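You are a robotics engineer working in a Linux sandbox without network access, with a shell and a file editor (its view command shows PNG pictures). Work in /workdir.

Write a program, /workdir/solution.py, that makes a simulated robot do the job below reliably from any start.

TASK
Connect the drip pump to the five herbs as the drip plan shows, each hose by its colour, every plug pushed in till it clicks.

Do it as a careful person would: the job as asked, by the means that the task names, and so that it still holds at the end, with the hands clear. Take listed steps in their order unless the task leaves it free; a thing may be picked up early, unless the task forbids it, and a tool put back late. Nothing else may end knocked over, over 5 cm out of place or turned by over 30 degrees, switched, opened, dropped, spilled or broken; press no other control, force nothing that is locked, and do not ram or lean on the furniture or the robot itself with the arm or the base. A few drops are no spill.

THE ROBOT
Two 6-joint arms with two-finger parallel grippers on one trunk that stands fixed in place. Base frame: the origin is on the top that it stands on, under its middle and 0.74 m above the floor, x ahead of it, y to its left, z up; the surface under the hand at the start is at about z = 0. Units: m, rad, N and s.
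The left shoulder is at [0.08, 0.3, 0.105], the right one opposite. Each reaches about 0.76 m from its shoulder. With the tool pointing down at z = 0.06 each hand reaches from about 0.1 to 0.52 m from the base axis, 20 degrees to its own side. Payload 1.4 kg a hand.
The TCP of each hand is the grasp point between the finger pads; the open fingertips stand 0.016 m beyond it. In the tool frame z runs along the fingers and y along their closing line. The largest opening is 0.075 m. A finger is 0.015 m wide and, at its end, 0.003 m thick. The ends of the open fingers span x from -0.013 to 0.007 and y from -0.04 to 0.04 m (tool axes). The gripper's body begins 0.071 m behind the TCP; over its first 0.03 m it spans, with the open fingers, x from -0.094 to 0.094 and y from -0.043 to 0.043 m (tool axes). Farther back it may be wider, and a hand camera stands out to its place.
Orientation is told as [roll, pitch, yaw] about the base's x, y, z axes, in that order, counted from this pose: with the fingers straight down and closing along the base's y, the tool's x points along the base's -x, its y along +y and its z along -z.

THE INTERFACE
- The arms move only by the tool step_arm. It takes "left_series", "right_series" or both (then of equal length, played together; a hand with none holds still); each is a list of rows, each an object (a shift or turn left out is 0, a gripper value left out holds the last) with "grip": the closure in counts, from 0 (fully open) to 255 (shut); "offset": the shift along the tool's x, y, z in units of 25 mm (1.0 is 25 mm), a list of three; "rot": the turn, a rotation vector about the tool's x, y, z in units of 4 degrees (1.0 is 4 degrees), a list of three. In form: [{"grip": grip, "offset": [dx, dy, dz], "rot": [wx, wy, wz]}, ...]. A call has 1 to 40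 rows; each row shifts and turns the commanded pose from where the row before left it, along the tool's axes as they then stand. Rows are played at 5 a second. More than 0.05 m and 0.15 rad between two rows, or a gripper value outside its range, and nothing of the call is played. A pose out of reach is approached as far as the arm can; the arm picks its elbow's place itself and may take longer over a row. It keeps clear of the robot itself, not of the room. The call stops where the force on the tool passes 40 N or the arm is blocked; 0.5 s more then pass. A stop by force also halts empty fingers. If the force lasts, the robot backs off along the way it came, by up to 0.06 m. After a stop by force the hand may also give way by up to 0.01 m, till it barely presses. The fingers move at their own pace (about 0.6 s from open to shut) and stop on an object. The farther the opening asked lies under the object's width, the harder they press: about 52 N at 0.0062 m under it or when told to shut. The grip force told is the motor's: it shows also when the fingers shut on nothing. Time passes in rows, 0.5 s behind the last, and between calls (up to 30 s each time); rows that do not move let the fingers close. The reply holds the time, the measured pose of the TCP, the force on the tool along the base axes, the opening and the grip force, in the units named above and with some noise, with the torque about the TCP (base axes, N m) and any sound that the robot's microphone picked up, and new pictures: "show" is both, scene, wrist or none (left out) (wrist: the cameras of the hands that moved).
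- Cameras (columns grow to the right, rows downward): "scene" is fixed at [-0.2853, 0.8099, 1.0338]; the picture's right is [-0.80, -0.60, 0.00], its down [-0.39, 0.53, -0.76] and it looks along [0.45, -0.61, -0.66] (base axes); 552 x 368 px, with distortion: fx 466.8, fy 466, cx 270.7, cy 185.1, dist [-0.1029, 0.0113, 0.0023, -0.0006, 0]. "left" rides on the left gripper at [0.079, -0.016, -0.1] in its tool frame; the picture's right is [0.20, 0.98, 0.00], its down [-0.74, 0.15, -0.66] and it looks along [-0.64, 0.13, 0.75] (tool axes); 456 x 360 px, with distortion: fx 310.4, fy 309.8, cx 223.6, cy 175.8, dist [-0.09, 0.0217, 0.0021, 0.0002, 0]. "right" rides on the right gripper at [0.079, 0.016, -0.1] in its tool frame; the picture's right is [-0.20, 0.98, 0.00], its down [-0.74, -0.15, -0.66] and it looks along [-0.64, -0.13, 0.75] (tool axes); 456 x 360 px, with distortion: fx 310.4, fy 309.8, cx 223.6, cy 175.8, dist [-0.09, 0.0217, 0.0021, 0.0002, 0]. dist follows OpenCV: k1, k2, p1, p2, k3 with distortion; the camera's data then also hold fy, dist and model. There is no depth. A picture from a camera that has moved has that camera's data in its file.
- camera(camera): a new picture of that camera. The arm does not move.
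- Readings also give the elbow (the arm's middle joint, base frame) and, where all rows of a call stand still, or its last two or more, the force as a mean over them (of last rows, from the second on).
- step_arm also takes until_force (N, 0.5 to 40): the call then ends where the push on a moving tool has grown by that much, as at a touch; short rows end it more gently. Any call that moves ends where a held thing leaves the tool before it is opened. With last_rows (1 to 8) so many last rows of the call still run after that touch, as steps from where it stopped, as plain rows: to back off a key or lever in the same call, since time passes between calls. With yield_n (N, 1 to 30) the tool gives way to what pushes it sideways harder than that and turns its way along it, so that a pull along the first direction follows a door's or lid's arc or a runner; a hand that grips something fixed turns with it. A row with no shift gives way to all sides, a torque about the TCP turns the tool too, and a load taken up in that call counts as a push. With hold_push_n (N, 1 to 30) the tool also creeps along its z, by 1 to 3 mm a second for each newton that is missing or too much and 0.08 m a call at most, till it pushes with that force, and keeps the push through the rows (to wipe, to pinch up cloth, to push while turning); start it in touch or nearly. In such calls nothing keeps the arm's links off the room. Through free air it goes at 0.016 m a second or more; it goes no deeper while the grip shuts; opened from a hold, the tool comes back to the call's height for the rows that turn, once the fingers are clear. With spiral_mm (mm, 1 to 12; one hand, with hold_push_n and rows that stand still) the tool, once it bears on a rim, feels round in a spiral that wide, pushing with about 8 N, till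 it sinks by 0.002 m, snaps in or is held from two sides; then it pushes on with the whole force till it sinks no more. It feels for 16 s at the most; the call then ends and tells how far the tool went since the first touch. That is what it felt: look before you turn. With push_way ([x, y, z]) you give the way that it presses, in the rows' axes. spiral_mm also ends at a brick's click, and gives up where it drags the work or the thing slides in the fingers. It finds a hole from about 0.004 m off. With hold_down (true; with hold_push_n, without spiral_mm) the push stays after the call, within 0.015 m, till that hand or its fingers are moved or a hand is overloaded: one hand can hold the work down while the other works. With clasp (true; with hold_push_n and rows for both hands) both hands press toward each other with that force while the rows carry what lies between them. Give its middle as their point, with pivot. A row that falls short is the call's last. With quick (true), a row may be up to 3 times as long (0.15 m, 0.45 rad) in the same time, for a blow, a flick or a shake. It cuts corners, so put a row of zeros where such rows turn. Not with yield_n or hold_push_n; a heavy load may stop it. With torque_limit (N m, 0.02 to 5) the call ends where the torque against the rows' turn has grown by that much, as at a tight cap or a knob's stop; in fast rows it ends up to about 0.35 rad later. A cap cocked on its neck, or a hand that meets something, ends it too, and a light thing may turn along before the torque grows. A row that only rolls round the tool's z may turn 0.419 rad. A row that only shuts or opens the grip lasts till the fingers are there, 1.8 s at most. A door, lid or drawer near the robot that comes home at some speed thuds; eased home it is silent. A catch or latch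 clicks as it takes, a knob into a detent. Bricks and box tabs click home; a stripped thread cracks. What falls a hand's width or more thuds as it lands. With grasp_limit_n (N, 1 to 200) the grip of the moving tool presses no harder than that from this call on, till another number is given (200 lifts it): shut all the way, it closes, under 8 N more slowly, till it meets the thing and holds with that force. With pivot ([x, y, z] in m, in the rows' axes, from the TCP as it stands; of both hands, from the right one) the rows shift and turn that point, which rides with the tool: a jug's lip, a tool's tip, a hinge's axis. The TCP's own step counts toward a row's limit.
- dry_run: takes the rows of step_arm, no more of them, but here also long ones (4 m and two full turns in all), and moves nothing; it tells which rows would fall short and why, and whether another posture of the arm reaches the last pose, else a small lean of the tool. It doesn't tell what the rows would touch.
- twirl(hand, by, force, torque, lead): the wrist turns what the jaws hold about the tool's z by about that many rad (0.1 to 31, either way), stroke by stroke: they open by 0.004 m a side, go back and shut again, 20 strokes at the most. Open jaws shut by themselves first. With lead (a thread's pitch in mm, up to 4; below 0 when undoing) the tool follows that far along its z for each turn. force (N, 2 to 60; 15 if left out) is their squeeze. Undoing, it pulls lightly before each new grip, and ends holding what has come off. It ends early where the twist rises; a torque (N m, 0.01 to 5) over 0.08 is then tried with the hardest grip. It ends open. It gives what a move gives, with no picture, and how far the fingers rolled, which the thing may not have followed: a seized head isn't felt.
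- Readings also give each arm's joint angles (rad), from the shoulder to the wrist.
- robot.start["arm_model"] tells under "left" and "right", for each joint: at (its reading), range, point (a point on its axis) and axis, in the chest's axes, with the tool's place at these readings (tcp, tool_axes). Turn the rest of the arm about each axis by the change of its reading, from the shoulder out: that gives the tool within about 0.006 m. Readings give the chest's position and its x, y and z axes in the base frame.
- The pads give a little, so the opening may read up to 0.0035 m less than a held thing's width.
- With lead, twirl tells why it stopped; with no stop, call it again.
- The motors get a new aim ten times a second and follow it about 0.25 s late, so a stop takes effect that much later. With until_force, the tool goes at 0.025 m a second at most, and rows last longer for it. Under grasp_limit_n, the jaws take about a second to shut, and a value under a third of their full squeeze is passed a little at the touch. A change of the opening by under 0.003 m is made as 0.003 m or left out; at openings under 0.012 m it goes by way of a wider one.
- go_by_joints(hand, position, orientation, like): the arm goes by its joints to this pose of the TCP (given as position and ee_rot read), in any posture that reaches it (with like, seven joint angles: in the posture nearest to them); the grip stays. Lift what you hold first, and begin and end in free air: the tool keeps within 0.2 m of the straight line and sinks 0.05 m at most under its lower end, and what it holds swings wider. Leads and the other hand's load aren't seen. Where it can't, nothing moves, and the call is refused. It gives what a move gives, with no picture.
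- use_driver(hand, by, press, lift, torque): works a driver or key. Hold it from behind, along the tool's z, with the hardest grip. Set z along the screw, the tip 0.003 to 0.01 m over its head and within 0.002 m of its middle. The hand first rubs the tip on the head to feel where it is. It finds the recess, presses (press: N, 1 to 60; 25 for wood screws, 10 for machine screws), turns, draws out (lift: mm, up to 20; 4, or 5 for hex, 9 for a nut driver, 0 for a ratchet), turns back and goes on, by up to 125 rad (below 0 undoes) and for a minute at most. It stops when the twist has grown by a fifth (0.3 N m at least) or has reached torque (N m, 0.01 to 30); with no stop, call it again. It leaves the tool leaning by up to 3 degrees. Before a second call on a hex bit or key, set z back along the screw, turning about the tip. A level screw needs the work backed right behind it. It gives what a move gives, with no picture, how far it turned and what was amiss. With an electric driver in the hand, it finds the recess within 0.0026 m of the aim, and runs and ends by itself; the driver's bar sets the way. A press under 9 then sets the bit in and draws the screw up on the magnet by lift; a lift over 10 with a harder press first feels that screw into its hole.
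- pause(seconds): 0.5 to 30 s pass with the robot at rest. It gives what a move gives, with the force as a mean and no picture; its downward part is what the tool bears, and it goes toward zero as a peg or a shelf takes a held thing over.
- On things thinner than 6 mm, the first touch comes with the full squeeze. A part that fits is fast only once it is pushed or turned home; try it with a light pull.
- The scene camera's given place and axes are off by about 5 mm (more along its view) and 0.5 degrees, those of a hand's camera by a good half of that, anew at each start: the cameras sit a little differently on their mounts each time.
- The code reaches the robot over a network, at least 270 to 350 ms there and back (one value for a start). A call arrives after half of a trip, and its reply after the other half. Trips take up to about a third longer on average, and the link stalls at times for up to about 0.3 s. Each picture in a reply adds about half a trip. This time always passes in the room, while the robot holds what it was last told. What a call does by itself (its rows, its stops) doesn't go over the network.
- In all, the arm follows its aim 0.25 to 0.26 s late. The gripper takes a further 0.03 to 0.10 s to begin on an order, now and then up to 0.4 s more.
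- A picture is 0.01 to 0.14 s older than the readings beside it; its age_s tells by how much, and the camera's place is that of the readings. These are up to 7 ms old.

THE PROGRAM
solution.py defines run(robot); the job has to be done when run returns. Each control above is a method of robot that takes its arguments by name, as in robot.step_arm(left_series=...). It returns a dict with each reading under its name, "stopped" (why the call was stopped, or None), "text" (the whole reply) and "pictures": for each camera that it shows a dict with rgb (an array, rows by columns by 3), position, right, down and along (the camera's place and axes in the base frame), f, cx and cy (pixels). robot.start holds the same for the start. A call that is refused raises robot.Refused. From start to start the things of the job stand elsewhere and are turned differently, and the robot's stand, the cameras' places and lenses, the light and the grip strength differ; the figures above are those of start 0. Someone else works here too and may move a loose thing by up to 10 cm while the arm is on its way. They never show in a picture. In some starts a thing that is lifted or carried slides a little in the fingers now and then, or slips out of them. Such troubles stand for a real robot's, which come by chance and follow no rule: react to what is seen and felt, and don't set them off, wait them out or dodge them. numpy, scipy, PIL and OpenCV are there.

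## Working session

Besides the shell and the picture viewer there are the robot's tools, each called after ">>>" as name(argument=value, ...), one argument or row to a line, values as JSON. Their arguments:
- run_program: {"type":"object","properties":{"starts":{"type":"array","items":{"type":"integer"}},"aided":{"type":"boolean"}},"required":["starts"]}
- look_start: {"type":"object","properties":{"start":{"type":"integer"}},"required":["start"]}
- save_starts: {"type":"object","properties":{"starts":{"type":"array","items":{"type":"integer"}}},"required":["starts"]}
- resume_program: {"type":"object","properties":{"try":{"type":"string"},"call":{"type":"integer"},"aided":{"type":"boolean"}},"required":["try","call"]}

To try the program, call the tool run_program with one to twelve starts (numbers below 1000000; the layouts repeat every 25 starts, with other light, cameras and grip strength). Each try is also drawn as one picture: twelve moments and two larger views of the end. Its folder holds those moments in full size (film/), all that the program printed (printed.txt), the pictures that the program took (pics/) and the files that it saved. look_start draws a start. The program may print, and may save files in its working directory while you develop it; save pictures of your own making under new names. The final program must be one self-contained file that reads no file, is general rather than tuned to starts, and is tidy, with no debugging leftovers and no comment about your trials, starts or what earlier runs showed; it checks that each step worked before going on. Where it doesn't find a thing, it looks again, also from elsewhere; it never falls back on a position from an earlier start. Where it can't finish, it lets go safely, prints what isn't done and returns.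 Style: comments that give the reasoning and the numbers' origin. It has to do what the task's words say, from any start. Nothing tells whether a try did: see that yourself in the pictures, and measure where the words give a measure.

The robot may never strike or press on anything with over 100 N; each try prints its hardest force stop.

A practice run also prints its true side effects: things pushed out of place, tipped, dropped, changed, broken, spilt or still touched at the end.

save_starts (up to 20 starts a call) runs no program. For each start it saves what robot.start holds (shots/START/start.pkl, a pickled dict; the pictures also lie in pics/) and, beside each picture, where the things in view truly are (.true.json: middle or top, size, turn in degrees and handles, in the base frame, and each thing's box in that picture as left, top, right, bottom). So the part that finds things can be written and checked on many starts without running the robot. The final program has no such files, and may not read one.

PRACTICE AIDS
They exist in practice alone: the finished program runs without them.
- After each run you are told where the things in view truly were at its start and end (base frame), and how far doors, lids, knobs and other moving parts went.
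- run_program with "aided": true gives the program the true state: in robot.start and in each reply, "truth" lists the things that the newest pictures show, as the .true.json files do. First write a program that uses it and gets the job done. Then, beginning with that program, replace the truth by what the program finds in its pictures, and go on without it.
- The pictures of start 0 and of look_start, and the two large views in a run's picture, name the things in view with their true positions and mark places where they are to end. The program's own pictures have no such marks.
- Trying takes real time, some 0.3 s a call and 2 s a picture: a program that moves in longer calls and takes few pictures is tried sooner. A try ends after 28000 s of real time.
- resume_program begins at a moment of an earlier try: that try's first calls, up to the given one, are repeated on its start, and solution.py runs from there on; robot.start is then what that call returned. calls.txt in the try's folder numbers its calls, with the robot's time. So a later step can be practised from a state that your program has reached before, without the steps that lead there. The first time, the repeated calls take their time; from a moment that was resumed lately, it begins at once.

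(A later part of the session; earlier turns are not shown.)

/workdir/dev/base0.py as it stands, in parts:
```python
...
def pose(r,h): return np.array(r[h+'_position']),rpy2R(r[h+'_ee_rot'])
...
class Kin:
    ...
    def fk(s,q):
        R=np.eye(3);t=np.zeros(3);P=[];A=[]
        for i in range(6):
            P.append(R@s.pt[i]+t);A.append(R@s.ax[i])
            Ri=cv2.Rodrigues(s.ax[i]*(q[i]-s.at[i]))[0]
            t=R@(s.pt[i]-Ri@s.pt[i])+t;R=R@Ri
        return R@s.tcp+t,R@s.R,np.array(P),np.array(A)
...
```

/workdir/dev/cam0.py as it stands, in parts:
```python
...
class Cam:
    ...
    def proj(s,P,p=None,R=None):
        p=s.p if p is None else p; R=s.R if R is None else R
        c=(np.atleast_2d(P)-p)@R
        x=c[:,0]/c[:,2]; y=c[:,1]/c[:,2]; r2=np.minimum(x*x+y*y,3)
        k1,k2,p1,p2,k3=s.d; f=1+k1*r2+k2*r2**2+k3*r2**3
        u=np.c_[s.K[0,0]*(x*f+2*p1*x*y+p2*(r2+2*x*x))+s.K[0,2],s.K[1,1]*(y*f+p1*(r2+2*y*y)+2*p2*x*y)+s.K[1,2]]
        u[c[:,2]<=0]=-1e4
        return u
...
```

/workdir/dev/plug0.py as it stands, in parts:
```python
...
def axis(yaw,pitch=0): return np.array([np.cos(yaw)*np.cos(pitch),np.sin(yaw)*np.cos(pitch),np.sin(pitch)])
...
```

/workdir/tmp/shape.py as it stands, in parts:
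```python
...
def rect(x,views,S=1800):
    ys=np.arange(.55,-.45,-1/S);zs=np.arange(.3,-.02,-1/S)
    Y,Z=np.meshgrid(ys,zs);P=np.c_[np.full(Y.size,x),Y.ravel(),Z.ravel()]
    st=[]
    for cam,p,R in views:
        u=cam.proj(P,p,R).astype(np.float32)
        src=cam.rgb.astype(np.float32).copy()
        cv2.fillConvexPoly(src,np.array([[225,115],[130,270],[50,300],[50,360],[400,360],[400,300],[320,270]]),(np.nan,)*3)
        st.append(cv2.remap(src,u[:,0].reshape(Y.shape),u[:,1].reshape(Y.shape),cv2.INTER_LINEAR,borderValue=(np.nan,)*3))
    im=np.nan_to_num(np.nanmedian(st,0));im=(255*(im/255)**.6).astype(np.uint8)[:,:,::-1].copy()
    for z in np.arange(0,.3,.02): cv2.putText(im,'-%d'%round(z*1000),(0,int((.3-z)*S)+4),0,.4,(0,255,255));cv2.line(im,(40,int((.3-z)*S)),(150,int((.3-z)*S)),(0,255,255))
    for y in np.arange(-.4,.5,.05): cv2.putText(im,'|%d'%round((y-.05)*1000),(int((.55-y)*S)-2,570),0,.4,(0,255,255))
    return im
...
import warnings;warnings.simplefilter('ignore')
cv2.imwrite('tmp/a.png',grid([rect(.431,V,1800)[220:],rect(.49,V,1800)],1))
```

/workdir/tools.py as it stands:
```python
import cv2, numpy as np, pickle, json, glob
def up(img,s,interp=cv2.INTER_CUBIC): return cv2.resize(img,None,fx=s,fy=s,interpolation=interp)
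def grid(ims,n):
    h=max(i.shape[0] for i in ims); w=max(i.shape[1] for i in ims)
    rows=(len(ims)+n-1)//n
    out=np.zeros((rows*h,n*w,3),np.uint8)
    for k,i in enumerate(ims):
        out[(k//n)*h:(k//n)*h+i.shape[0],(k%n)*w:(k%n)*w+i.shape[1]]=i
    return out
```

View /workdir/tmp/a.png

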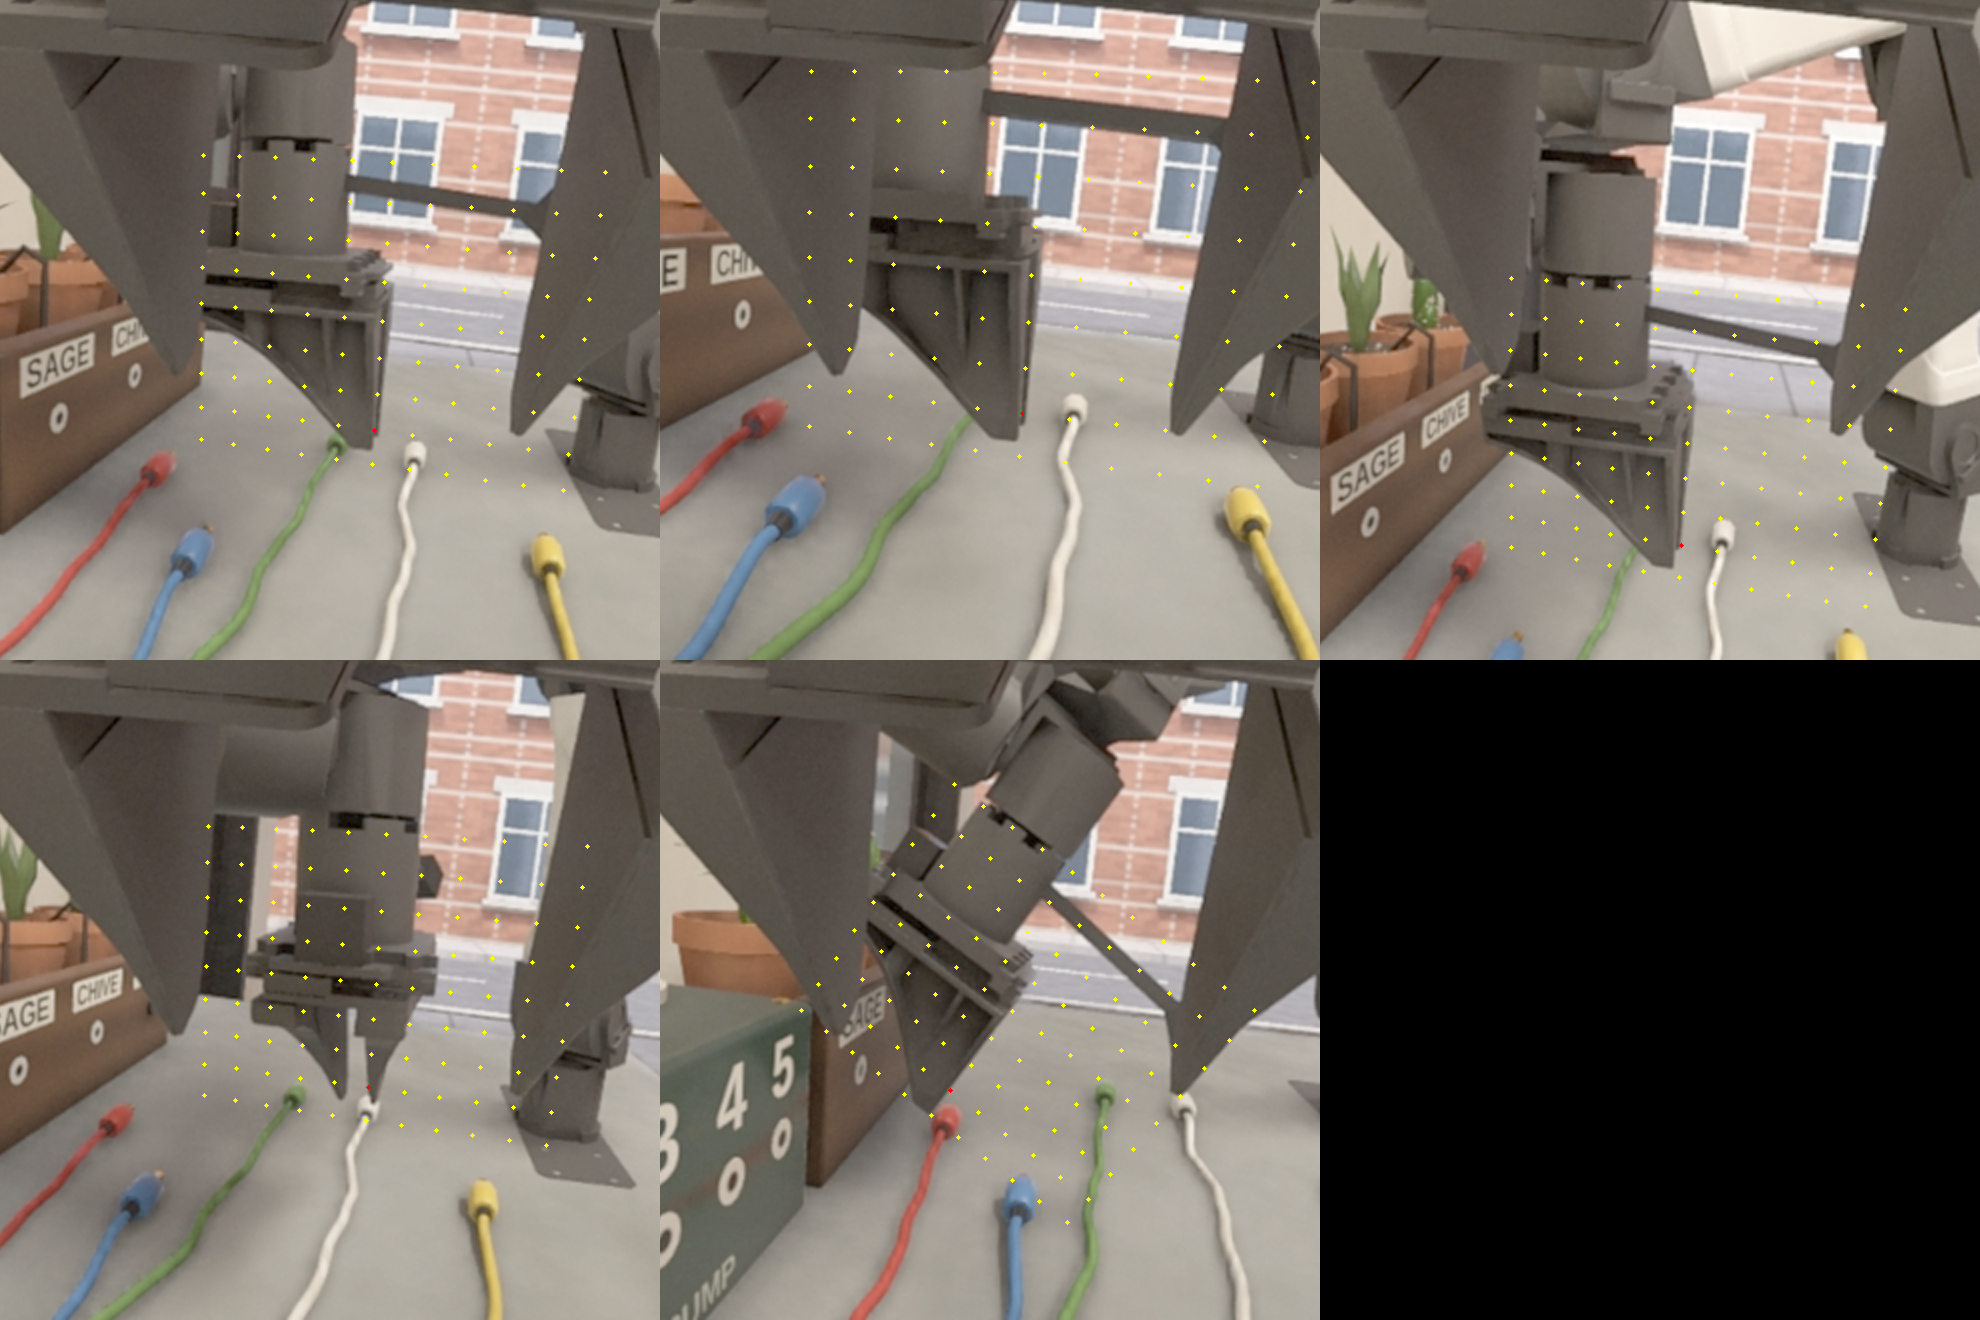

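```bash
cd /workdir; rm tmp/a.png; sed -i 's/rect(.431,V,1800)\[220:\],rect(.49,V,1800)/rect(.431,V[::2],1200),rect(.49,V[::2],1200)/; s/,570),0,.4/,378),0,.35/' tmp/shape.py; python3 tmp/shape.py
```

```text
(no output)
```

View /workdir/tmp/a.png

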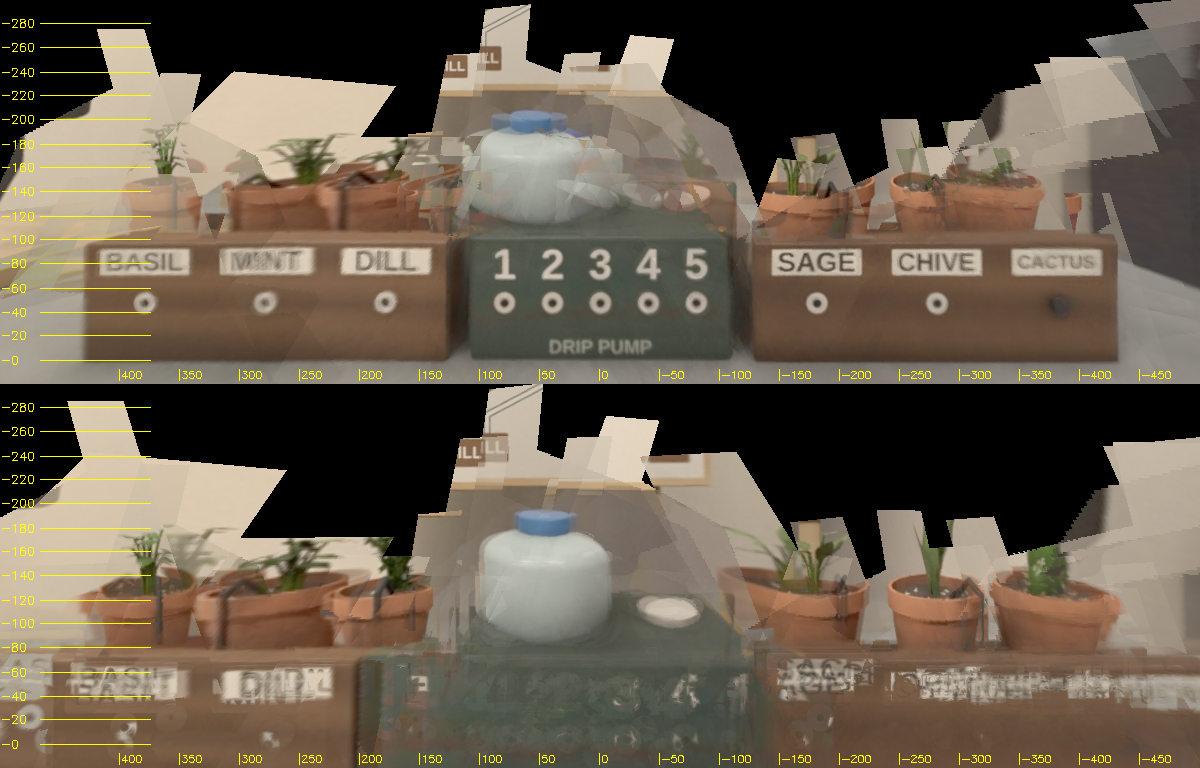

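```bash
cd /workdir
cat > tmp/tips.py <<'EOF'
from dev.base0 import *
from dev.cam0 import *
from tools import *
ims=[]
for s,h in ((18,'left'),(9,'left'),(18,'right'),(5,'right')):
    d=pickle.load(open(f'shots/{s}/start.pkl','rb'));cam=Cam(d['pictures'][h]);p,R=pose(d,h)
    for sg in (-1,1):
        pts=np.array([[x,sg*y,z] for x,y,z in((.007,.0375,.016),(.007,.0405,.016),(-.005,.0375,.016),(-.005,.0405,.016),(.007,.0375,0),(.007,.0375,-.02))])
        u=cam.proj(p+pts@R.T);c=u[0].astype(int)-[22,15]
        im=up((255*(cam.rgb[c[1]:c[1]+60,c[0]:c[0]+44,::-1]/255)**.6).astype(np.uint8),5)
        for a in u: cv2.circle(im,tuple(((a-c+.5)*5).astype(int)),2,(0,0,255),-1)
        ims.append(im)
cv2.imwrite('tmp/a.png',grid(ims,8))
st,log=pickle.load(open('runs/005_start5/log.pkl','rb'))
for h in('left','right'):
    k=Kin(st,h);E=[];M=[]
    for t,c,r in log:
        p,R=pose(r,h);pp,RR,_,_=k.fk(np.array(r[h+'_joint angles'])[k.idx]);E.append(pp-p)
        if h in r['pictures']: M.append(R.T@(r['pictures'][h]['position']-p))
    print(np.mean(E,0),np.std(E,0),np.mean(M,0),np.std(M,0))
EOF
python3 tmp/tips.py
```

```text
[5.47149359e-05 6.35963577e-05 3.26699372e-04] [0.00022806 0.00017283 0.0002764 ] [ 0.07915566 -0.01792482 -0.10085174] [0.00016046 0.00021883 0.0001623 ]
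[-1.07553838e-04 -1.73369941e-05  8.96369355e-05] [0.00019384 0.00013755 0.00022025] [ 0.07900662  0.01696055 -0.09925328] [0.00014714 0.00017419 0.00014592]
```

View /workdir/tmp/a.png

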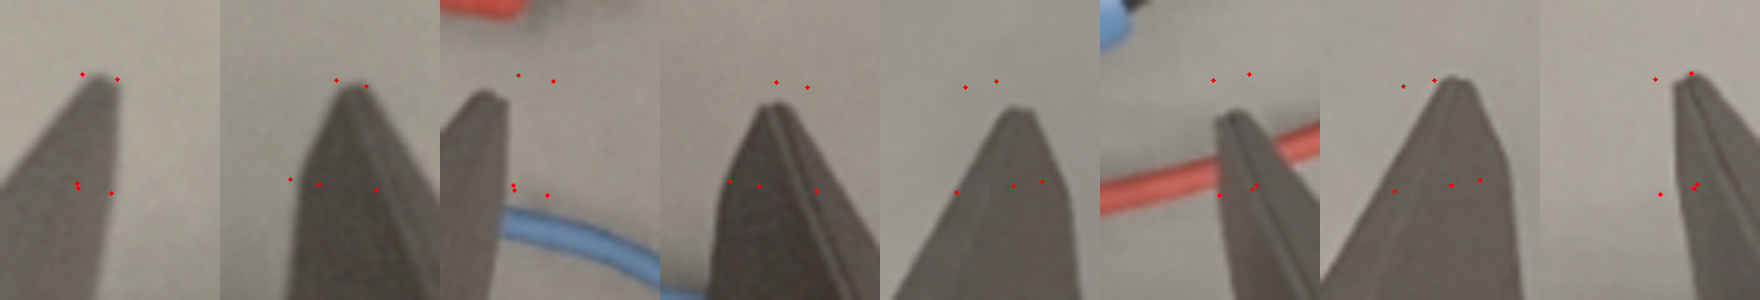

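```bash
cd /workdir; mkdir -p src; cat > src/10_head.py <<'EOF'
"""Connect the drip pump to the herbs as the drip plan shows.

The arms' readings are off by degrees, so the program first calibrates each arm against what
its hand camera sees. It then reads the plan and takes the plugs one by one: find, grasp, line
up with the socket in the hand camera, push till it clicks, check.

Units are m, rad and N. "True" poses are calibrated ones; "read" poses are the robot's own.
"""
import pickle  #DBG

import cv2
import numpy as np
from scipy.optimize import least_squares
from scipy.spatial.transform import Rotation

UP = np.array([0.0, 0.0, 1.0])

# The parts' sizes, measured in calibrated hand-camera pictures.
BARREL_R, BARREL_HALF = 0.008, 0.013    # a plug's coloured barrel; its middle is the plug's origin
PIN_R, PIN_END = 0.003, 0.027           # the brass pin ahead of it
COLLAR_R, COLLAR_END = 0.004, 0.020     # the black collar behind it
HOSE_R, HOSE_LENGTH = 0.003, 0.43
SOCKET_Z, PANEL_TOP = 0.048, 0.10       # pump and racks stand in one row, their fronts flush
# Places along that row, to the left of the pump's middle: outlets 1 to 5, then the six pots.
OUTLETS = [0.08, 0.04, 0.0, -0.04, -0.08]
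POTS = [0.38, 0.28, 0.18, -0.18, -0.28, -0.38]
SOCKETS = np.array(OUTLETS + POTS)

# Hose colours as (log R/G, log B/G) once the grey table is made neutral; brass reads as yellow.
CHROMA = {"red": (1.15, -0.12), "green": (-0.35, -0.68), "blue": (-0.5, 0.45),
          "yellow": (0.2, -1.0)}
COLOURS = list(CHROMA) + ["white"]

# A finger's front edge slopes by 42 degrees. With the hand leaning back that much from the plug,
# the finger stays behind the barrel's front and the hand's body clears the pump's tank.
TILT = np.radians(41)


class Trouble(Exception):
    """A step did not work out; the caller decides whether to try again."""


# ---------------------------------------------------------------------------- geometry

POINTING_DOWN = np.diag([-1.0, 1.0, -1.0])


def turn(vector):
    return cv2.Rodrigues(np.asarray(vector, float))[0]


def turn_vector(matrix):
    return Rotation.from_matrix(matrix).as_rotvec()


def wrap(angle):
    return (angle + np.pi) % (2 * np.pi) - np.pi


def heading(yaw, pitch=0.0):
    return np.array([np.cos(yaw) * np.cos(pitch), np.sin(yaw) * np.cos(pitch), np.sin(pitch)])


def hand_axes(yaw, tilt, roll=0.0):
    """Tool axes with the fingers tilted from straight down toward yaw, rolled about that heading."""
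    return turn(yaw * UP) @ turn([roll, 0, 0]) @ turn([0, -tilt, 0]) @ POINTING_DOWN


class Panel:
    """The common front of the pump and the racks."""

    def __init__(self, x, y, yaw):
        self.middle = np.array([x, y, SOCKET_Z])
        self.yaw = yaw
        self.inward = heading(yaw)
        self.left = heading(yaw + np.pi / 2)

    def socket(self, index):
        return self.middle + np.multiply.outer(SOCKETS[index], self.left)

    def gap(self, points):
        """How far points lie in front of the panel."""
        return (self.middle - points) @ self.inward

    def clearance(self, points):
        """Distance to the panel, to the tank and plants (9 mm behind it, 0.19 m high) and to the
        plan's board (0.1 m behind it)."""
        gap, z = self.gap(points), points[..., 2]
        return np.min([np.maximum(gap, z - PANEL_TOP), np.maximum(gap + 0.009, z - 0.19),
                       gap + 0.1], axis=0)


EOF
cat > src/20_arm.py <<'EOF'
# ---------------------------------------------------------------------------- arms

class Arm:
    """One arm's kinematics, calibration and latest readings."""

    JOINTS = [0, 1, 3, 4, 5, 6]         # the readings' third joint is a dummy
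    # The calibration: six joint offsets, a shift of the whole arm, the wrist's sag (pitch and yaw
    # per N m, play in pitch), and the camera's shift and turn on its mount; as prior and spread.
    PRIOR = np.r_[np.zeros(9), np.radians([0.7, 0.3, 0.3]), np.zeros(6)]
    SPREAD = np.r_[np.radians([0.7, 0.5, 1.2, 2.5, 2.5, 3.0]), 0.012, 0.006, 0.006,
                   np.radians([0.3, 0.4, 0.1]), [0.0006] * 3, np.radians([0.25] * 3)]

    def __init__(self, start, name):
        self.name = name
        self.side = 1 if name == "left" else -1
        model, chest = start["arm_model"][name], np.array(start["chest position"])
        self.zero = np.array(model["at"])[self.JOINTS]
        self.limits = np.array(model["range"])[self.JOINTS]
        self.points = np.array(model["point"])[self.JOINTS] + chest
        axes = np.array(model["axis"])[self.JOINTS]
        self.axes = axes / np.linalg.norm(axes, axis=1, keepdims=True)
        self.tcp = np.array(model["tcp"]) + chest
        self.tool = Rotation.from_matrix(np.array(model["tool_axes"]).T).as_matrix()
        self.prior = self.PRIOR.copy()
        self.calibration = self.prior.copy()
        self.table_colour = None
        self.note(start)
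        self.aim = self.read            # the commanded pose, which rows are relative to

    def note(self, reply):
        self.q = np.array(reply[self.name + "_joint angles"])[self.JOINTS]
        self.read = (np.array(reply[self.name + "_position"]),
                     Rotation.from_euler("xyz", reply[self.name + "_ee_rot"]).as_matrix()
                     @ POINTING_DOWN)
        self.opening = reply[self.name + "_finger_gap"]
        self.force = np.array(reply.get(self.name + "_mean force", reply[self.name + "_ft_force"]))

    def chain(self, q):
        """The TCP's place and axes, and a point on and the direction of each joint's axis."""
        axes, shift = np.eye(3), np.zeros(3)
        points, directions = np.empty((6, 3)), np.empty((6, 3))
        for i in range(6):
            points[i], directions[i] = axes @ self.points[i] + shift, axes @ self.axes[i]
            axes = axes @ turn(self.axes[i] * (q[i] - self.zero[i]))
            shift = points[i] - axes @ self.points[i]
        return axes @ self.tcp + shift, axes @ self.tool, points, directions

    def wrist_load(self, q):
        """The weight's torque on the wrist's pitch and yaw joints, from rough link masses."""
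        place, axes, points, directions = self.chain(q)
        masses = np.array([0.45, 0.4, 0.6])
        centres = np.array([(points[3] + points[4]) / 2, points[5], place + axes @ [-0.04, 0, -0.11]])
        return np.array([np.cross(masses[j - 3:] @ (centres[j - 3:] - points[j]), -9.8 * UP)
                         @ directions[j] for j in (3, 4)])

    @staticmethod
    def joint_error(load, calibration):
        error = calibration[:6].copy()
        error[3:5] += calibration[9:11] * load
        error[3] += calibration[11] * np.tanh(load[0] / 0.05)
        return error

    def true_pose(self, q):
        place, axes, _, _ = self.chain(q + self.joint_error(self.wrist_load(q), self.calibration))
        return place + self.calibration[6:9], axes

    @property
    def pose(self):
        """The TCP's true pose now. The read pose is finer than the read joints, so these only
        supply the correction."""
        place, axes = self.true_pose(self.q)
        plain_place, plain_axes, _, _ = self.chain(self.q)
        return place + self.read[0] - plain_place, axes @ plain_axes.T @ self.read[1]

    def solve(self, place, axes, q, margin=0.04):
        """Joint readings that give this true pose, or come nearest to it, and what is missing
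        (in m; a turn counts with a lever of 0.1 m)."""
        q = np.array(q, float)
        low, high = self.limits[:, 0] + margin, self.limits[:, 1] - margin
        low[2] = 0.3                    # a straight elbow is a singularity
        for step in range(40):
            if step % 3 == 0:
                error = self.joint_error(self.wrist_load(q), self.calibration)
            at, now, points, directions = self.chain(q + error)
            miss = np.r_[place - self.calibration[6:9] - at, 0.1 * turn_vector(axes @ now.T)]
            jacobian = np.vstack([np.cross(directions, at - points).T, 0.1 * directions.T])
            pull = jacobian.T @ miss
            jacobian[:, ((q <= low) & (pull < 0)) | ((q >= high) & (pull > 0))] = 0
            change = np.linalg.solve(jacobian.T @ jacobian + 2e-5 * np.eye(6), jacobian.T @ miss)
            size = np.abs(change).max()
            q = np.clip(q + change * 0.5 / max(size, 0.5), low, high)
            if size < 2e-4 and step % 3 == 0:
                break
        return q, np.linalg.norm(miss)

    def reach(self, place, axes):
        """As solve, from a posture that faces the place with the wrist turned toward the goal."""
        base = self.points[0]
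        bearing = np.arctan2(place[1] - base[1], place[0] - base[0])
        forward = -axes[:, 0] + axes[:, 2]
        twist = wrap(np.arctan2(forward[1], forward[0]) - bearing)
        return self.solve(place, axes, [bearing * self.axes[0, 2], 0.3, 1.7, 1.0, 1.57,
                                        np.clip(twist * self.side, -2, 2)])

    def outline(self, q, opening):
        """Points on the hand's outline: the fingertips first, then the rest."""
        place, axes, points, directions = self.chain(
            q + self.joint_error(self.wrist_load(q), self.calibration))
        half = opening / 2
        corners = [(0.007, half + 0.003, 0.016), (-0.005, half + 0.003, 0.016),
                   (-0.025, half + 0.008, -0.009), (-0.049, half + 0.014, -0.027),
                   (0.007, half + 0.012, -0.02), (0.007, 0.043, -0.06), (0.01, 0.043, -0.09),
                   (-0.09, 0.043, -0.06), (-0.094, 0.043, -0.1), (-0.075, 0.03, -0.19)]
        local = [(x, s * y, z) for x, y, z in corners for s in (1, -1)]
        # The camera is a 25 mm cube on a stalk.
        local += [(0.085 + x, y - 0.017 * self.side, -0.105 + z)
                  for x, z in ((0.015, 0.012), (0.015, -0.015)) for y in (-0.013, 0.013)]
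        # The wrist's yaw motor sticks out 0.055 m along its axis.
        motor = points[4] + 0.055 * self.side * directions[4] + 0.03 * np.r_[np.eye(3), -np.eye(3)]
        return np.vstack([place + np.array(local) @ axes.T, motor]) + self.calibration[6:9]


EOF
cat > src/30_vision.py <<'EOF'
# ---------------------------------------------------------------------------- pictures

class View:
    """A picture with its camera's true pose."""

    def __init__(self, picture, arm=None):
        self.rgb = picture["rgb"]
        self.height, self.width = self.rgb.shape[:2]
        self.matrix = np.array([[picture["f"], 0, picture["cx"]], [0, picture["fy"], picture["cy"]],
                                [0, 0, 1.0]])
        self.focal = picture["f"]
        self.distortion = np.array(picture["dist"], float)
        axes = Rotation.from_matrix(np.array([picture[k] for k in ("right", "down", "along")]).T)
        self.read = (np.array(picture["position"], float), axes.as_matrix())
        self.place, self.axes = self.read
        self.arm = arm
        self._shades = None
        if arm:
            self.q, self.load = arm.q, arm.wrist_load(arm.q)
            self.plain_tool = arm.chain(arm.q)[:2]
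            self.calibrate(arm.calibration)

    def calibrate(self, calibration):
        """Work out where the hand and its camera truly were."""
        place, axes, _, _ = self.arm.chain(self.q + self.arm.joint_error(self.load, calibration))
        place = place + calibration[6:9]
        change = axes @ self.plain_tool[1].T
        self.tool = (place, axes)
        self.place = place + change @ (self.read[0] - self.plain_tool[0]) + axes @ calibration[12:15]
        self.axes = turn(axes @ calibration[15:18]) @ change @ self.read[1]

    def project(self, points):
        local = (np.atleast_2d(points) - self.place) @ self.axes
        x, y = (local[:, :2] / np.maximum(local[:, 2:], 1e-4)).T
        k1, k2, p1, p2, k3 = self.distortion
        r2 = np.minimum(x * x + y * y, 1.5)     # the lens model only holds within the picture
        radial = 1 + k1 * r2 + k2 * r2 ** 2 + k3 * r2 ** 3
        x, y = np.clip(x, -5, 5), np.clip(y, -5, 5)
        bent = np.c_[x * radial + 2 * p1 * x * y + p2 * (r2 + 2 * x * x),
                     y * radial + 2 * p2 * x * y + p1 * (r2 + 2 * y * y)]
        return bent * np.diag(self.matrix)[:2] + self.matrix[:2, 2]

    def rays(self, pixels):
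        flat = cv2.undistortPoints(np.asarray(pixels, float).reshape(-1, 1, 2), self.matrix,
                                   self.distortion).reshape(-1, 2)
        rays = np.c_[flat, np.ones(len(flat))] @ self.axes.T
        return rays / np.linalg.norm(rays, axis=1, keepdims=True)

    def hit(self, pixels, point, normal=UP):
        """Where the pixels' rays meet a plane; far away for rays that don't."""
        rays = self.rays(pixels)
        length = (point - self.place) @ normal / (rays @ normal + 1e-12)
        return self.place + rays * np.where(length > 0, length, 100.0)[:, None]

    def margin(self, pixels):
        """How far pixels lie inside the picture."""
        return np.minimum(pixels, [self.width - 1, self.height - 1] - pixels).min(axis=-1)

    def table_colour(self):
        """The colour of the bare table between the robot and the racks, if enough of it shows."""
        rows, columns = np.mgrid[2:self.height:4, 2:self.width:4].reshape(2, -1)
        points = self.hit(np.c_[columns, rows], np.zeros(3))
        on_table = (points[:, 0] > 0.1) & (points[:, 0] < 0.38) & (np.abs(points[:, 1]) < 0.5)
        colours = cv2.blur(self.rgb, (3, 3))[rows, columns][on_table] + 4.0
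        colours = colours[(colours.min(axis=1) > 65) & (colours.max(axis=1) < 1.5 * colours.min(axis=1))]
        return np.median(colours, axis=0) if len(colours) > 150 else None

    @property
    def shades(self):
        """For each hose colour, and for "dark", a map from 0 to 1 of how much a pixel is of it."""
        if self._shades is None:
            neutral = self.arm.table_colour if self.arm else self.table_colour()
            pixels = (cv2.GaussianBlur(self.rgb.astype(np.float32), (0, 0), 0.6) + 4) \
                / neutral.astype(np.float32)
            a, b = np.log(pixels[..., 0] / pixels[..., 1]), np.log(pixels[..., 2] / pixels[..., 1])
            value, saturation = pixels.max(axis=2), np.hypot(a, b)
            shades = {"dark": np.clip((0.6 - value) / 0.25, 0, 1)}
            for colour, (ca, cb) in CHROMA.items():
                # A pixel on an edge lies on the line from grey to the colour; wood and pots lie off it.
                size = np.hypot(ca, cb)
                share, off = (a * ca + b * cb) / size ** 2, np.abs(a * cb - b * ca) / size
                shades[colour] = (np.clip((share - 0.2) / 0.5, 0, 1)
                                  * np.clip((0.17 + 0.12 * share - off) / 0.08, 0, 1)
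                                  * np.clip((value - 0.15) / 0.1, 0, 1))
            # White is told from the table by being 1.5 times as bright as the table around it.
            grey = pixels.mean(axis=2)
            table = np.where((saturation < 0.15) & (grey > 0.55), grey, 1.0)[::4, ::4]
            table = cv2.medianBlur(np.clip(table * 100, 0, 255).astype(np.uint8), 27) / 100
            table = cv2.resize(table, (self.width, self.height))
            shades["white"] = (np.clip((grey / table - 1.05) / 0.25, 0, 1)
                               * np.clip((0.25 - saturation) / 0.1, 0, 1))
            self._shades = shades
        return self._shades


def find_fingertips(view):
    """Pixels of the open fingers' two tips, where they stand out against a bright ground."""
    value = cv2.GaussianBlur(view.rgb.max(axis=2).astype(np.float32), (0, 0), 0.6)
    tips = []
    for column, row in view.project(view.tool[0] + FINGERTIPS @ view.tool[1].T).round().astype(int):
        patch = cv2.resize(value[row - 16:row + 24, column - 24:column + 24], None, fx=4, fy=4)
        dark, bright = np.percentile(patch, [5, 75])
        _, labels = cv2.connectedComponents((patch < (dark + bright) / 2).astype(np.uint8))
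        finger = np.bincount(labels[-1], minlength=2)[1:].argmax() + 1
        rows, columns = np.nonzero(labels == finger)
        if bright < 1.4 * dark or len(rows) < 400 or rows.min() == 0:
            return None
        end = rows < rows.min() + 12
        tips.append((np.array([columns[end].mean(), rows[end].mean()]) + 0.5) / 4 - 0.5
                    + [column - 24, row - 16])
    return np.array(tips)


# What find_fingertips marks, in the tool frame: just inside each finger's rear corner.
FINGERTIPS = np.array([[0.006, -0.0388, 0.0152], [0.006, 0.0388, 0.0152]])


def find_rings(view):
    """Pixels of the sockets' middles: bright ellipses with a dark hole in the middle."""
    grey = cv2.GaussianBlur(view.rgb.astype(np.float32).mean(axis=2), (0, 0), 0.6)
    groups = []
    for level in (45, 55, 70, 85, 105, 130, 160):       # the rings are metal and vary in brightness
        contours, tree = cv2.findContours((grey > level).astype(np.uint8), cv2.RETR_CCOMP,
                                          cv2.CHAIN_APPROX_NONE)
        for contour, (_, _, hole, parent) in zip(contours, tree[0] if contours else []):
            if parent >= 0 or hole < 0 or not 15 <= len(contour) <= 200:
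                continue
            middle, (short, long), _ = cv2.fitEllipse(contour)
            if (short > 0.4 * long
                    and abs(cv2.contourArea(contour) / (np.pi * short * long / 4) - 1) < 0.06
                    and np.linalg.norm(contours[hole].reshape(-1, 2).mean(axis=0) - middle) < 0.1 * long):
                same = [g for g in groups if np.linalg.norm(np.subtract(g[0], middle)) < 3]
                if same:
                    same[0].append(middle)
                else:
                    groups.append([middle])
    return np.array([np.median(g, axis=0) for g in groups]).reshape(-1, 2)


class Plug:
    """A plug's colour, the middle of its barrel and the way that its pin points."""

    def __init__(self, colour, place, axis):
        self.colour, self.place, self.axis = colour, place, axis

    @property
    def yaw(self):
        return np.arctan2(self.axis[1], self.axis[0])


class PlugPatch:
    """The pixels around a plug in one view, to be compared with the plug's silhouette."""

    def __init__(self, view, colour, place):
        self.view, self.colour = view, colour
        self.pixel = np.linalg.norm(place - view.place) / view.focal       # its size at the plug
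        column, row = view.project(place)[0].round().astype(int)
        reach = int(0.039 / self.pixel) + 2
        step = max(1, reach // 24)
        rows, columns = np.mgrid[row - reach:row + reach + 1:step,
                                 column - reach:column + reach + 1:step].reshape(2, -1)
        inside = view.margin(np.c_[columns, rows]) >= 0
        rows, columns = rows[inside], columns[inside]
        self.rays = view.rays(np.c_[columns, rows]) if len(rows) else np.zeros((0, 3))
        seen = {name: shade[rows, columns] for name, shade in view.shades.items()}
        self.own, self.brass, self.dark = seen[colour], seen["yellow"], seen["dark"]
        # Fingers and other hoses may hide the plug, so their pixels tell little.
        hiding = [shade for name, shade in seen.items() if name not in (colour, "yellow")]
        self.weight = 1 - 0.8 * np.max(hiding, axis=0)

    def cover(self, place, axis, blur=0.5):
        """How much of each pixel the barrel, the pin, the collar and the hose's end take."""
        offset = self.view.place - place
        cosine = self.rays @ axis
        sine = np.sqrt(np.maximum(1 - cosine ** 2, 1e-6))
        across = np.abs(self.rays @ np.cross(offset, axis)) / sine
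        along = (offset @ axis - cosine * (self.rays @ offset)) / sine

        def cylinder(start, end, radius, bevel):
            cap = np.sqrt(np.maximum((radius - bevel) ** 2 - across ** 2, 0)) * np.abs(cosine)
            side = across - radius + bevel
            ends = np.maximum((start + bevel) * sine - along, along - (end - bevel) * sine) - cap
            outside = (np.hypot(np.maximum(side, 0), np.maximum(ends, 0))
                       + np.minimum(np.maximum(side, ends), 0) - bevel)
            return 1 / (1 + np.exp(np.clip(outside / (blur * self.pixel), -30, 30)))

        parts = [cylinder(BARREL_HALF, PIN_END, PIN_R, 0.002),
                 cylinder(-BARREL_HALF, BARREL_HALF, BARREL_R, 0.0012),
                 cylinder(-COLLAR_END, -BARREL_HALF, COLLAR_R, 0.0005),
                 cylinder(-COLLAR_END - 0.006, -COLLAR_END, HOSE_R, 0.0005)]
        free = 1.0
        for i in range(4) if offset @ axis > 0 else range(3, -1, -1):     # nearer parts hide the rest
            parts[i], free = parts[i] * free, free * (1 - parts[i])
        return parts

    def misfit(self, place, axis, blur=0.5):
        pin, barrel, collar, hose = self.cover(place, axis, blur)
        if self.colour == "yellow":
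            return np.r_[self.weight * (pin + barrel + hose - self.own), 0.7 * collar * (1 - self.dark)]
        return np.r_[self.weight * (barrel + hose - self.own), self.weight * (pin - self.brass),
                     0.7 * collar * (1 - self.dark)]

    def match(self, place, axis):
        """The shares of the barrel, the pin and the collar that have their colours."""
        pin, barrel, collar, _ = self.cover(place, axis)
        return [part @ shade / max(part.sum(), 1.0)
                for part, shade in ((barrel, self.own), (pin, self.brass), (collar, self.dark))]


def find_plugs(view, colour, panel):
    """The plugs of one colour that lie on the table in this view."""
    # A barrel is where the colour is 16 mm wide; the hose is only 6 mm.
    width = cv2.distanceTransform((view.shades[colour] > 0.4).astype(np.uint8), cv2.DIST_L2, 5)
    smooth = cv2.GaussianBlur(width, (0, 0), 1.0)
    rows, columns = np.nonzero((smooth >= cv2.dilate(smooth, np.ones((5, 5)))) & (width > 1.5))
    if not len(rows):
        return []
    places = view.hit(np.c_[columns, rows], BARREL_R * UP)
    sizes = width[rows, columns] * ((places - view.place) @ view.axes[:, 2]) / view.focal / BARREL_R
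    likely = ((sizes > 0.6) & (sizes < 1.6) & (panel.gap(places) > -0.015) & (places[:, 0] > -0.05)
              & (np.abs(places[:, 1]) < 0.7))
    plugs, tried = [], []
    for i in sorted(np.flatnonzero(likely), key=lambda i: -sizes[i]):
        if any(np.linalg.norm(places[i] - p) < 0.012 for p in tried):
            continue
        tried.append(places[i])
        patch = PlugPatch(view, colour, places[i])
        yaw = min(np.radians(np.arange(0, 360, 20)),
                  key=lambda y: np.square(patch.misfit(places[i], heading(y), 1.0)).sum())
        fits = [least_squares(lambda v: patch.misfit(np.r_[v[:2], BARREL_R], heading(v[2])),
                              [*places[i][:2], y], x_scale=[0.002, 0.002, 0.1], max_nfev=12, ftol=1e-3)
                for y in (yaw, yaw + np.pi)]
        best = min(fits, key=lambda fit: fit.cost).x
        plug = Plug(colour, np.r_[best[:2], BARREL_R], heading(best[2]))
        plug.barrel, plug.pin, plug.collar = patch.match(plug.place, plug.axis)
        plug.view, plug.pixel = view, view.project(plug.place)[0]
        plug.whole = view.margin(view.project(
            plug.place + np.outer([PIN_END, -COLLAR_END], plug.axis))).min() > 0
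        plug.range = np.linalg.norm(plug.place - view.place)
        if plug.barrel > 0.5 and max(plug.pin, plug.collar) > 0.2 \
                and all(np.linalg.norm(plug.place - p.place) > 0.015 for p in plugs):
            plugs.append(plug)
    return plugs


EOF
cat > src/40_calib.py <<'EOF'
# ---------------------------------------------------------------------------- calibration

def mount_shift(view, tips):
    """The camera's shift on its mount (tool axes) that puts the fingertips where they are seen."""
    place, axes = view.tool
    return least_squares(lambda shift: (view.project(place + (FINGERTIPS - shift) @ axes.T) - tips).ravel(),
                         np.zeros(3), x_scale=0.001).x + view.arm.calibration[12:15]


class Adjustment:
    """Fits the arms' calibrations and the panel's place to the plugs and sockets seen in many
    views. The plugs fix the table's plane, the sockets' spacing fixes the scale."""

    def __init__(self, arms, views, panel):
        self.arms, self.views, self.panel = arms, views, panel
        self.rings = [find_rings(view) for view in views]
        self.ring_marks = [(np.zeros(0, int), np.zeros((0, 2))) for _ in views]
        self.plug_marks = [[] for _ in views]
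        self.plugs = []
        seen = [(i, plug) for i, view in enumerate(views) for colour in COLOURS
                for plug in find_plugs(view, colour, Panel(panel.middle[0] + 0.05, 0, 0))
                if plug.whole and plug.barrel > 0.7 and plug.range < 0.55]
        # Uncalibrated views agree within 0.12 m, and a hose's two ends lie far wider apart.
        for i, plug in sorted(seen, key=lambda item: item[1].range):
            same = [k for k, other in enumerate(self.plugs) if other.colour == plug.colour
                    and np.linalg.norm(other.place - plug.place) < 0.12]
            if not same:
                self.plugs.append(plug)
            self.plug_marks[i].append((same[0] if same else len(self.plugs) - 1, plug.pixel))

    def match_rings(self):
        """Place the row of sockets by vote, then name each ring seen."""
        hits = [view.hit(rings, SOCKET_Z * UP) for view, rings in zip(self.views, self.rings) if len(rings)]
        if sum(map(len, hits)) < 12:
            raise Trouble("too few sockets were seen")
        x = np.median(np.vstack(hits)[:, 0])
        best = None
        for yaw in np.radians(np.arange(-12, 12.1, 1.5)):
            panel = Panel(x, 0, yaw)
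            points = np.vstack([view.hit(rings, panel.middle, panel.inward)
                                for view, rings in zip(self.views, self.rings) if len(rings)])
            along = (points[np.abs(points[:, 2] - SOCKET_Z) < 0.02] - panel.middle) @ panel.left
            for shift in np.arange(-0.2, 0.2, 0.003):
                off = np.abs(along[:, None] - shift - SOCKETS).min(axis=1)
                votes = np.maximum(1 - off / 0.015, 0).sum()
                if best is None or votes > best[0]:
                    best = (votes, Panel(*(panel.middle + shift * panel.left)[:2], yaw))
        self.panel = best[1]
        self.name_rings(0.018)

    def name_rings(self, tolerance):
        sockets = self.panel.socket(slice(None))
        for i, (view, rings) in enumerate(zip(self.views, self.rings)):
            if len(rings):
                points = view.hit(rings, self.panel.middle, self.panel.inward)
                off = np.linalg.norm(points[:, None] - sockets, axis=2)
                near = off.min(axis=1) < tolerance
                self.ring_marks[i] = (off.argmin(axis=1)[near], rings[near])

    def fit(self):
        """Returns the median error in pixels of each arm's views."""
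        size = len(Arm.PRIOR)
        count = size * len(self.arms)
        prior = np.r_[np.concatenate([arm.prior for arm in self.arms]), self.panel.middle[:2],
                      self.panel.yaw, np.ravel([[*plug.place[:2], BARREL_R] for plug in self.plugs])]
        # A plug may lie on another hose, so its height is only nearly known.
        spread = np.r_[np.tile(Arm.SPREAD, len(self.arms)), 0.1, 0.1, 0.1,
                       np.tile([0.2, 0.2, 0.0006], len(self.plugs))]
        values = prior.copy()
        values[:count] = np.concatenate([arm.calibration for arm in self.arms])
        posed = {}

        def errors(values):
            sockets = Panel(*values[count:count + 3]).socket(slice(None))
            plugs = values[count + 3:].reshape(-1, 3)
            result = []
            for view, marks, (names, rings) in zip(self.views, self.plug_marks, self.ring_marks):
                calibration = values[size * self.arms.index(view.arm):][:size]
                if posed.get(view) != calibration.tobytes():
                    posed[view] = calibration.tobytes()
                    view.calibrate(calibration)
                points = np.vstack([sockets[names]] + [plugs[k] for k, _ in marks])
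                result.append((view.project(points) - np.vstack([rings] + [p for _, p in marks])).ravel())
            return result

        # Marks are good to half a pixel; the robust loss drops a plug that was moved meanwhile.
        for loss in ("soft_l1", "cauchy"):
            values = least_squares(lambda v: np.r_[np.concatenate(errors(v)) / 0.5, (v - prior) / spread],
                                   values, x_scale=np.minimum(spread, 0.01), loss=loss, f_scale=2.5,
                                   max_nfev=15, ftol=1e-4).x
        for k, arm in enumerate(self.arms):
            arm.calibration = values[size * k:size * (k + 1)]
        self.panel = Panel(*values[count:count + 3])
        for plug, place in zip(self.plugs, values[count + 3:].reshape(-1, 3)):
            plug.place = place
        left = errors(values)
        return [np.median(np.abs(np.concatenate([e for e, view in zip(left, self.views) if view.arm is arm])))
                for arm in self.arms]

    def run(self):
        self.fit()
        self.match_rings()
        self.fit()
        self.name_rings(0.005)
        return self.fit()


EOF
cat > src/50_motion.py <<'EOF'
# ---------------------------------------------------------------------------- motion

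OPEN, SHUT = 0, 255


def grip_for(opening):
    return int(round(255 * (1 - opening / 0.075)))


class Rig:
    """Moves the arms through true poses, clear of the table and the panel, and takes pictures."""

    def __init__(self, robot):
        self.robot = robot
        self.arms = [Arm(robot.start, name) for name in ("left", "right")]
        self.panel = Panel(0.41, 0.0, 0.0)      # a cautious bound until it has been seen
        self.reply = robot.start
        self.log = []  #DBG

    def other(self, arm):
        return self.arms[1 - self.arms.index(arm)]

    def take(self, reply):
        self.reply = reply
        for arm in self.arms:
            arm.note(reply)
        self.log.append(dict(reply, aims=[a.aim for a in self.arms], cals=[a.calibration.copy() for a in self.arms], tabs=[a.table_colour for a in self.arms], panel=(*self.panel.middle[:2], self.panel.yaw), tag=getattr(self, "tag", "")))  #DBG
        return reply

    @staticmethod
    def rows(start, poses, step):
        """Rows that lead from a commanded pose through read poses, in steps of at most step."""
        rows = []
        place, axes = start
        for goal, goal_axes in poses:
            rotation = turn_vector(axes.T @ goal_axes)
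            count = int(max(np.linalg.norm(goal - place) / step, np.linalg.norm(rotation) / 0.14)) + 1
            for _ in range(count):
                rows.append({"offset": (axes.T @ (goal - place) / count / 0.025).tolist(),
                             "rot": (rotation / count / np.radians(4)).tolist()})
                axes = axes @ turn(rotation / count)
            place = goal
        return rows

    def play(self, arm, poses, grip=None, rest=0, look=False, step=0.045, **options):
        """Command read poses; rest adds rows that stand still. Returns a View if look is set."""
        rows = self.rows(arm.aim, poses, step) + [{} for _ in range(rest)] or [{}]
        if grip is not None:
            rows[0]["grip"] = grip
        if poses:
            arm.aim = poses[-1]
        while rows:
            now, rows = rows[:40], rows[40:]
            reply = self.take(self.robot.step_arm(**{arm.name + "_series": now}, **options,
                                                  show="wrist" if look and not rows else "none"))
            if reply["stopped"]:
                print("   stopped:", reply["stopped"])  #DBG
                arm.aim = arm.read
                break
        return self.look(arm) if look else None

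    def look(self, arm):
        if arm.name not in self.reply["pictures"]:
            picture = self.robot.camera(camera=arm.name)["pictures"][arm.name]
            self.reply = dict(self.reply, pictures={arm.name: picture})
            self.take(self.reply)  #DBG
        return View(self.reply["pictures"][arm.name], arm)

    def clearance(self, arm, q, opening=0.03):
        """The hand's least distances from the panel and the arms' feet, and from the table."""
        points = arm.outline(q, opening)
        feet = min(np.maximum(np.linalg.norm(points[:, :2] - a.points[0, :2], axis=1) - 0.06,
                              points[:, 2] - 0.16).min() for a in self.arms)
        return min(self.panel.clearance(points).min(), feet), points[:, 2].min()

    def line(self, arm, q, place, axes, spacing=0.02):
        """Joint readings along a straight line from posture q to a true pose."""
        start, start_axes = arm.true_pose(q)
        rotation = turn_vector(axes @ start_axes.T)
        count = int(max(np.linalg.norm(place - start) / spacing, np.linalg.norm(rotation) / 0.13)) + 1
        path = []
        for share in np.arange(1, count + 1) / count:
            q, _ = arm.solve(start + share * (place - start), turn(share * rotation) @ start_axes, q)
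            path.append(q)
        return path

    def follow(self, arm, path, **options):
        return self.play(arm, [arm.chain(q)[:2] for q in path], **options)

    def slide(self, arm, place, axes, **options):
        """A straight move to a true pose."""
        return self.follow(arm, self.line(arm, arm.q, place, axes, spacing=0.04), **options)

    def sweep(self, arm, start, goal, straight):
        """Postures from start to goal, by the joints; with straight, the TCP keeps to a line."""
        ends = arm.true_pose(start)[0], arm.true_pose(goal)[0]
        count = int(max(np.abs(goal - start).max() / 0.12, np.linalg.norm(ends[1] - ends[0]) / 0.04)) + 1
        path = []
        for share in np.arange(1, count + 1) / count:
            q = start + share * (goal - start)
            if straight:
                q, _ = arm.solve(ends[0] + share * (ends[1] - ends[0]), arm.true_pose(q)[1], q)
            path.append(q)
        return path

    def raised(self, arm, q, height):
        """The posture near q with the hand at least that high, and well back from the panel."""
        place, axes = arm.true_pose(q)
        points = arm.outline(q, 0.03)
        shift = (max(0.0, height - points[:, 2].min()) * UP
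                 - max(0.0, 0.035 - self.panel.clearance(points).min()) * self.panel.inward)
        return arm.solve(place + shift, axes, q)[0]

    def route(self, arm, goal, height=0.07):
        """A path to a posture: up and back from the panel, across at that height, then down."""
        first, last = self.raised(arm, arm.q, height), self.raised(arm, goal, height)
        middle = arm.reach(np.array([0.26, 0.2 * arm.side, 0.15]), hand_axes(0, np.radians(25)))[0]
        for stops, straight in (([], True), ([], False), ([middle], False)):
            stops = [first] + stops + [last]
            across = [q for a, b in zip(stops, stops[1:]) for q in self.sweep(arm, a, b, straight)]
            room = np.array([self.clearance(arm, q) for q in across])
            if room[:, 0].min() > 0.012 and room[:, 1].min() > height - 0.02:
                break
        path = self.sweep(arm, arm.q, first, True) + across + self.sweep(arm, last, goal, True)
        return [q for before, q in zip([arm.q] + path, path) if np.abs(q - before).max() > 1e-3] or [goal]

    def travel(self, arm, goal, height=0.07, **options):
        view = self.follow(arm, self.route(arm, goal, height), **options)
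        if np.linalg.norm(arm.read[0] - arm.aim[0]) > 0.015:
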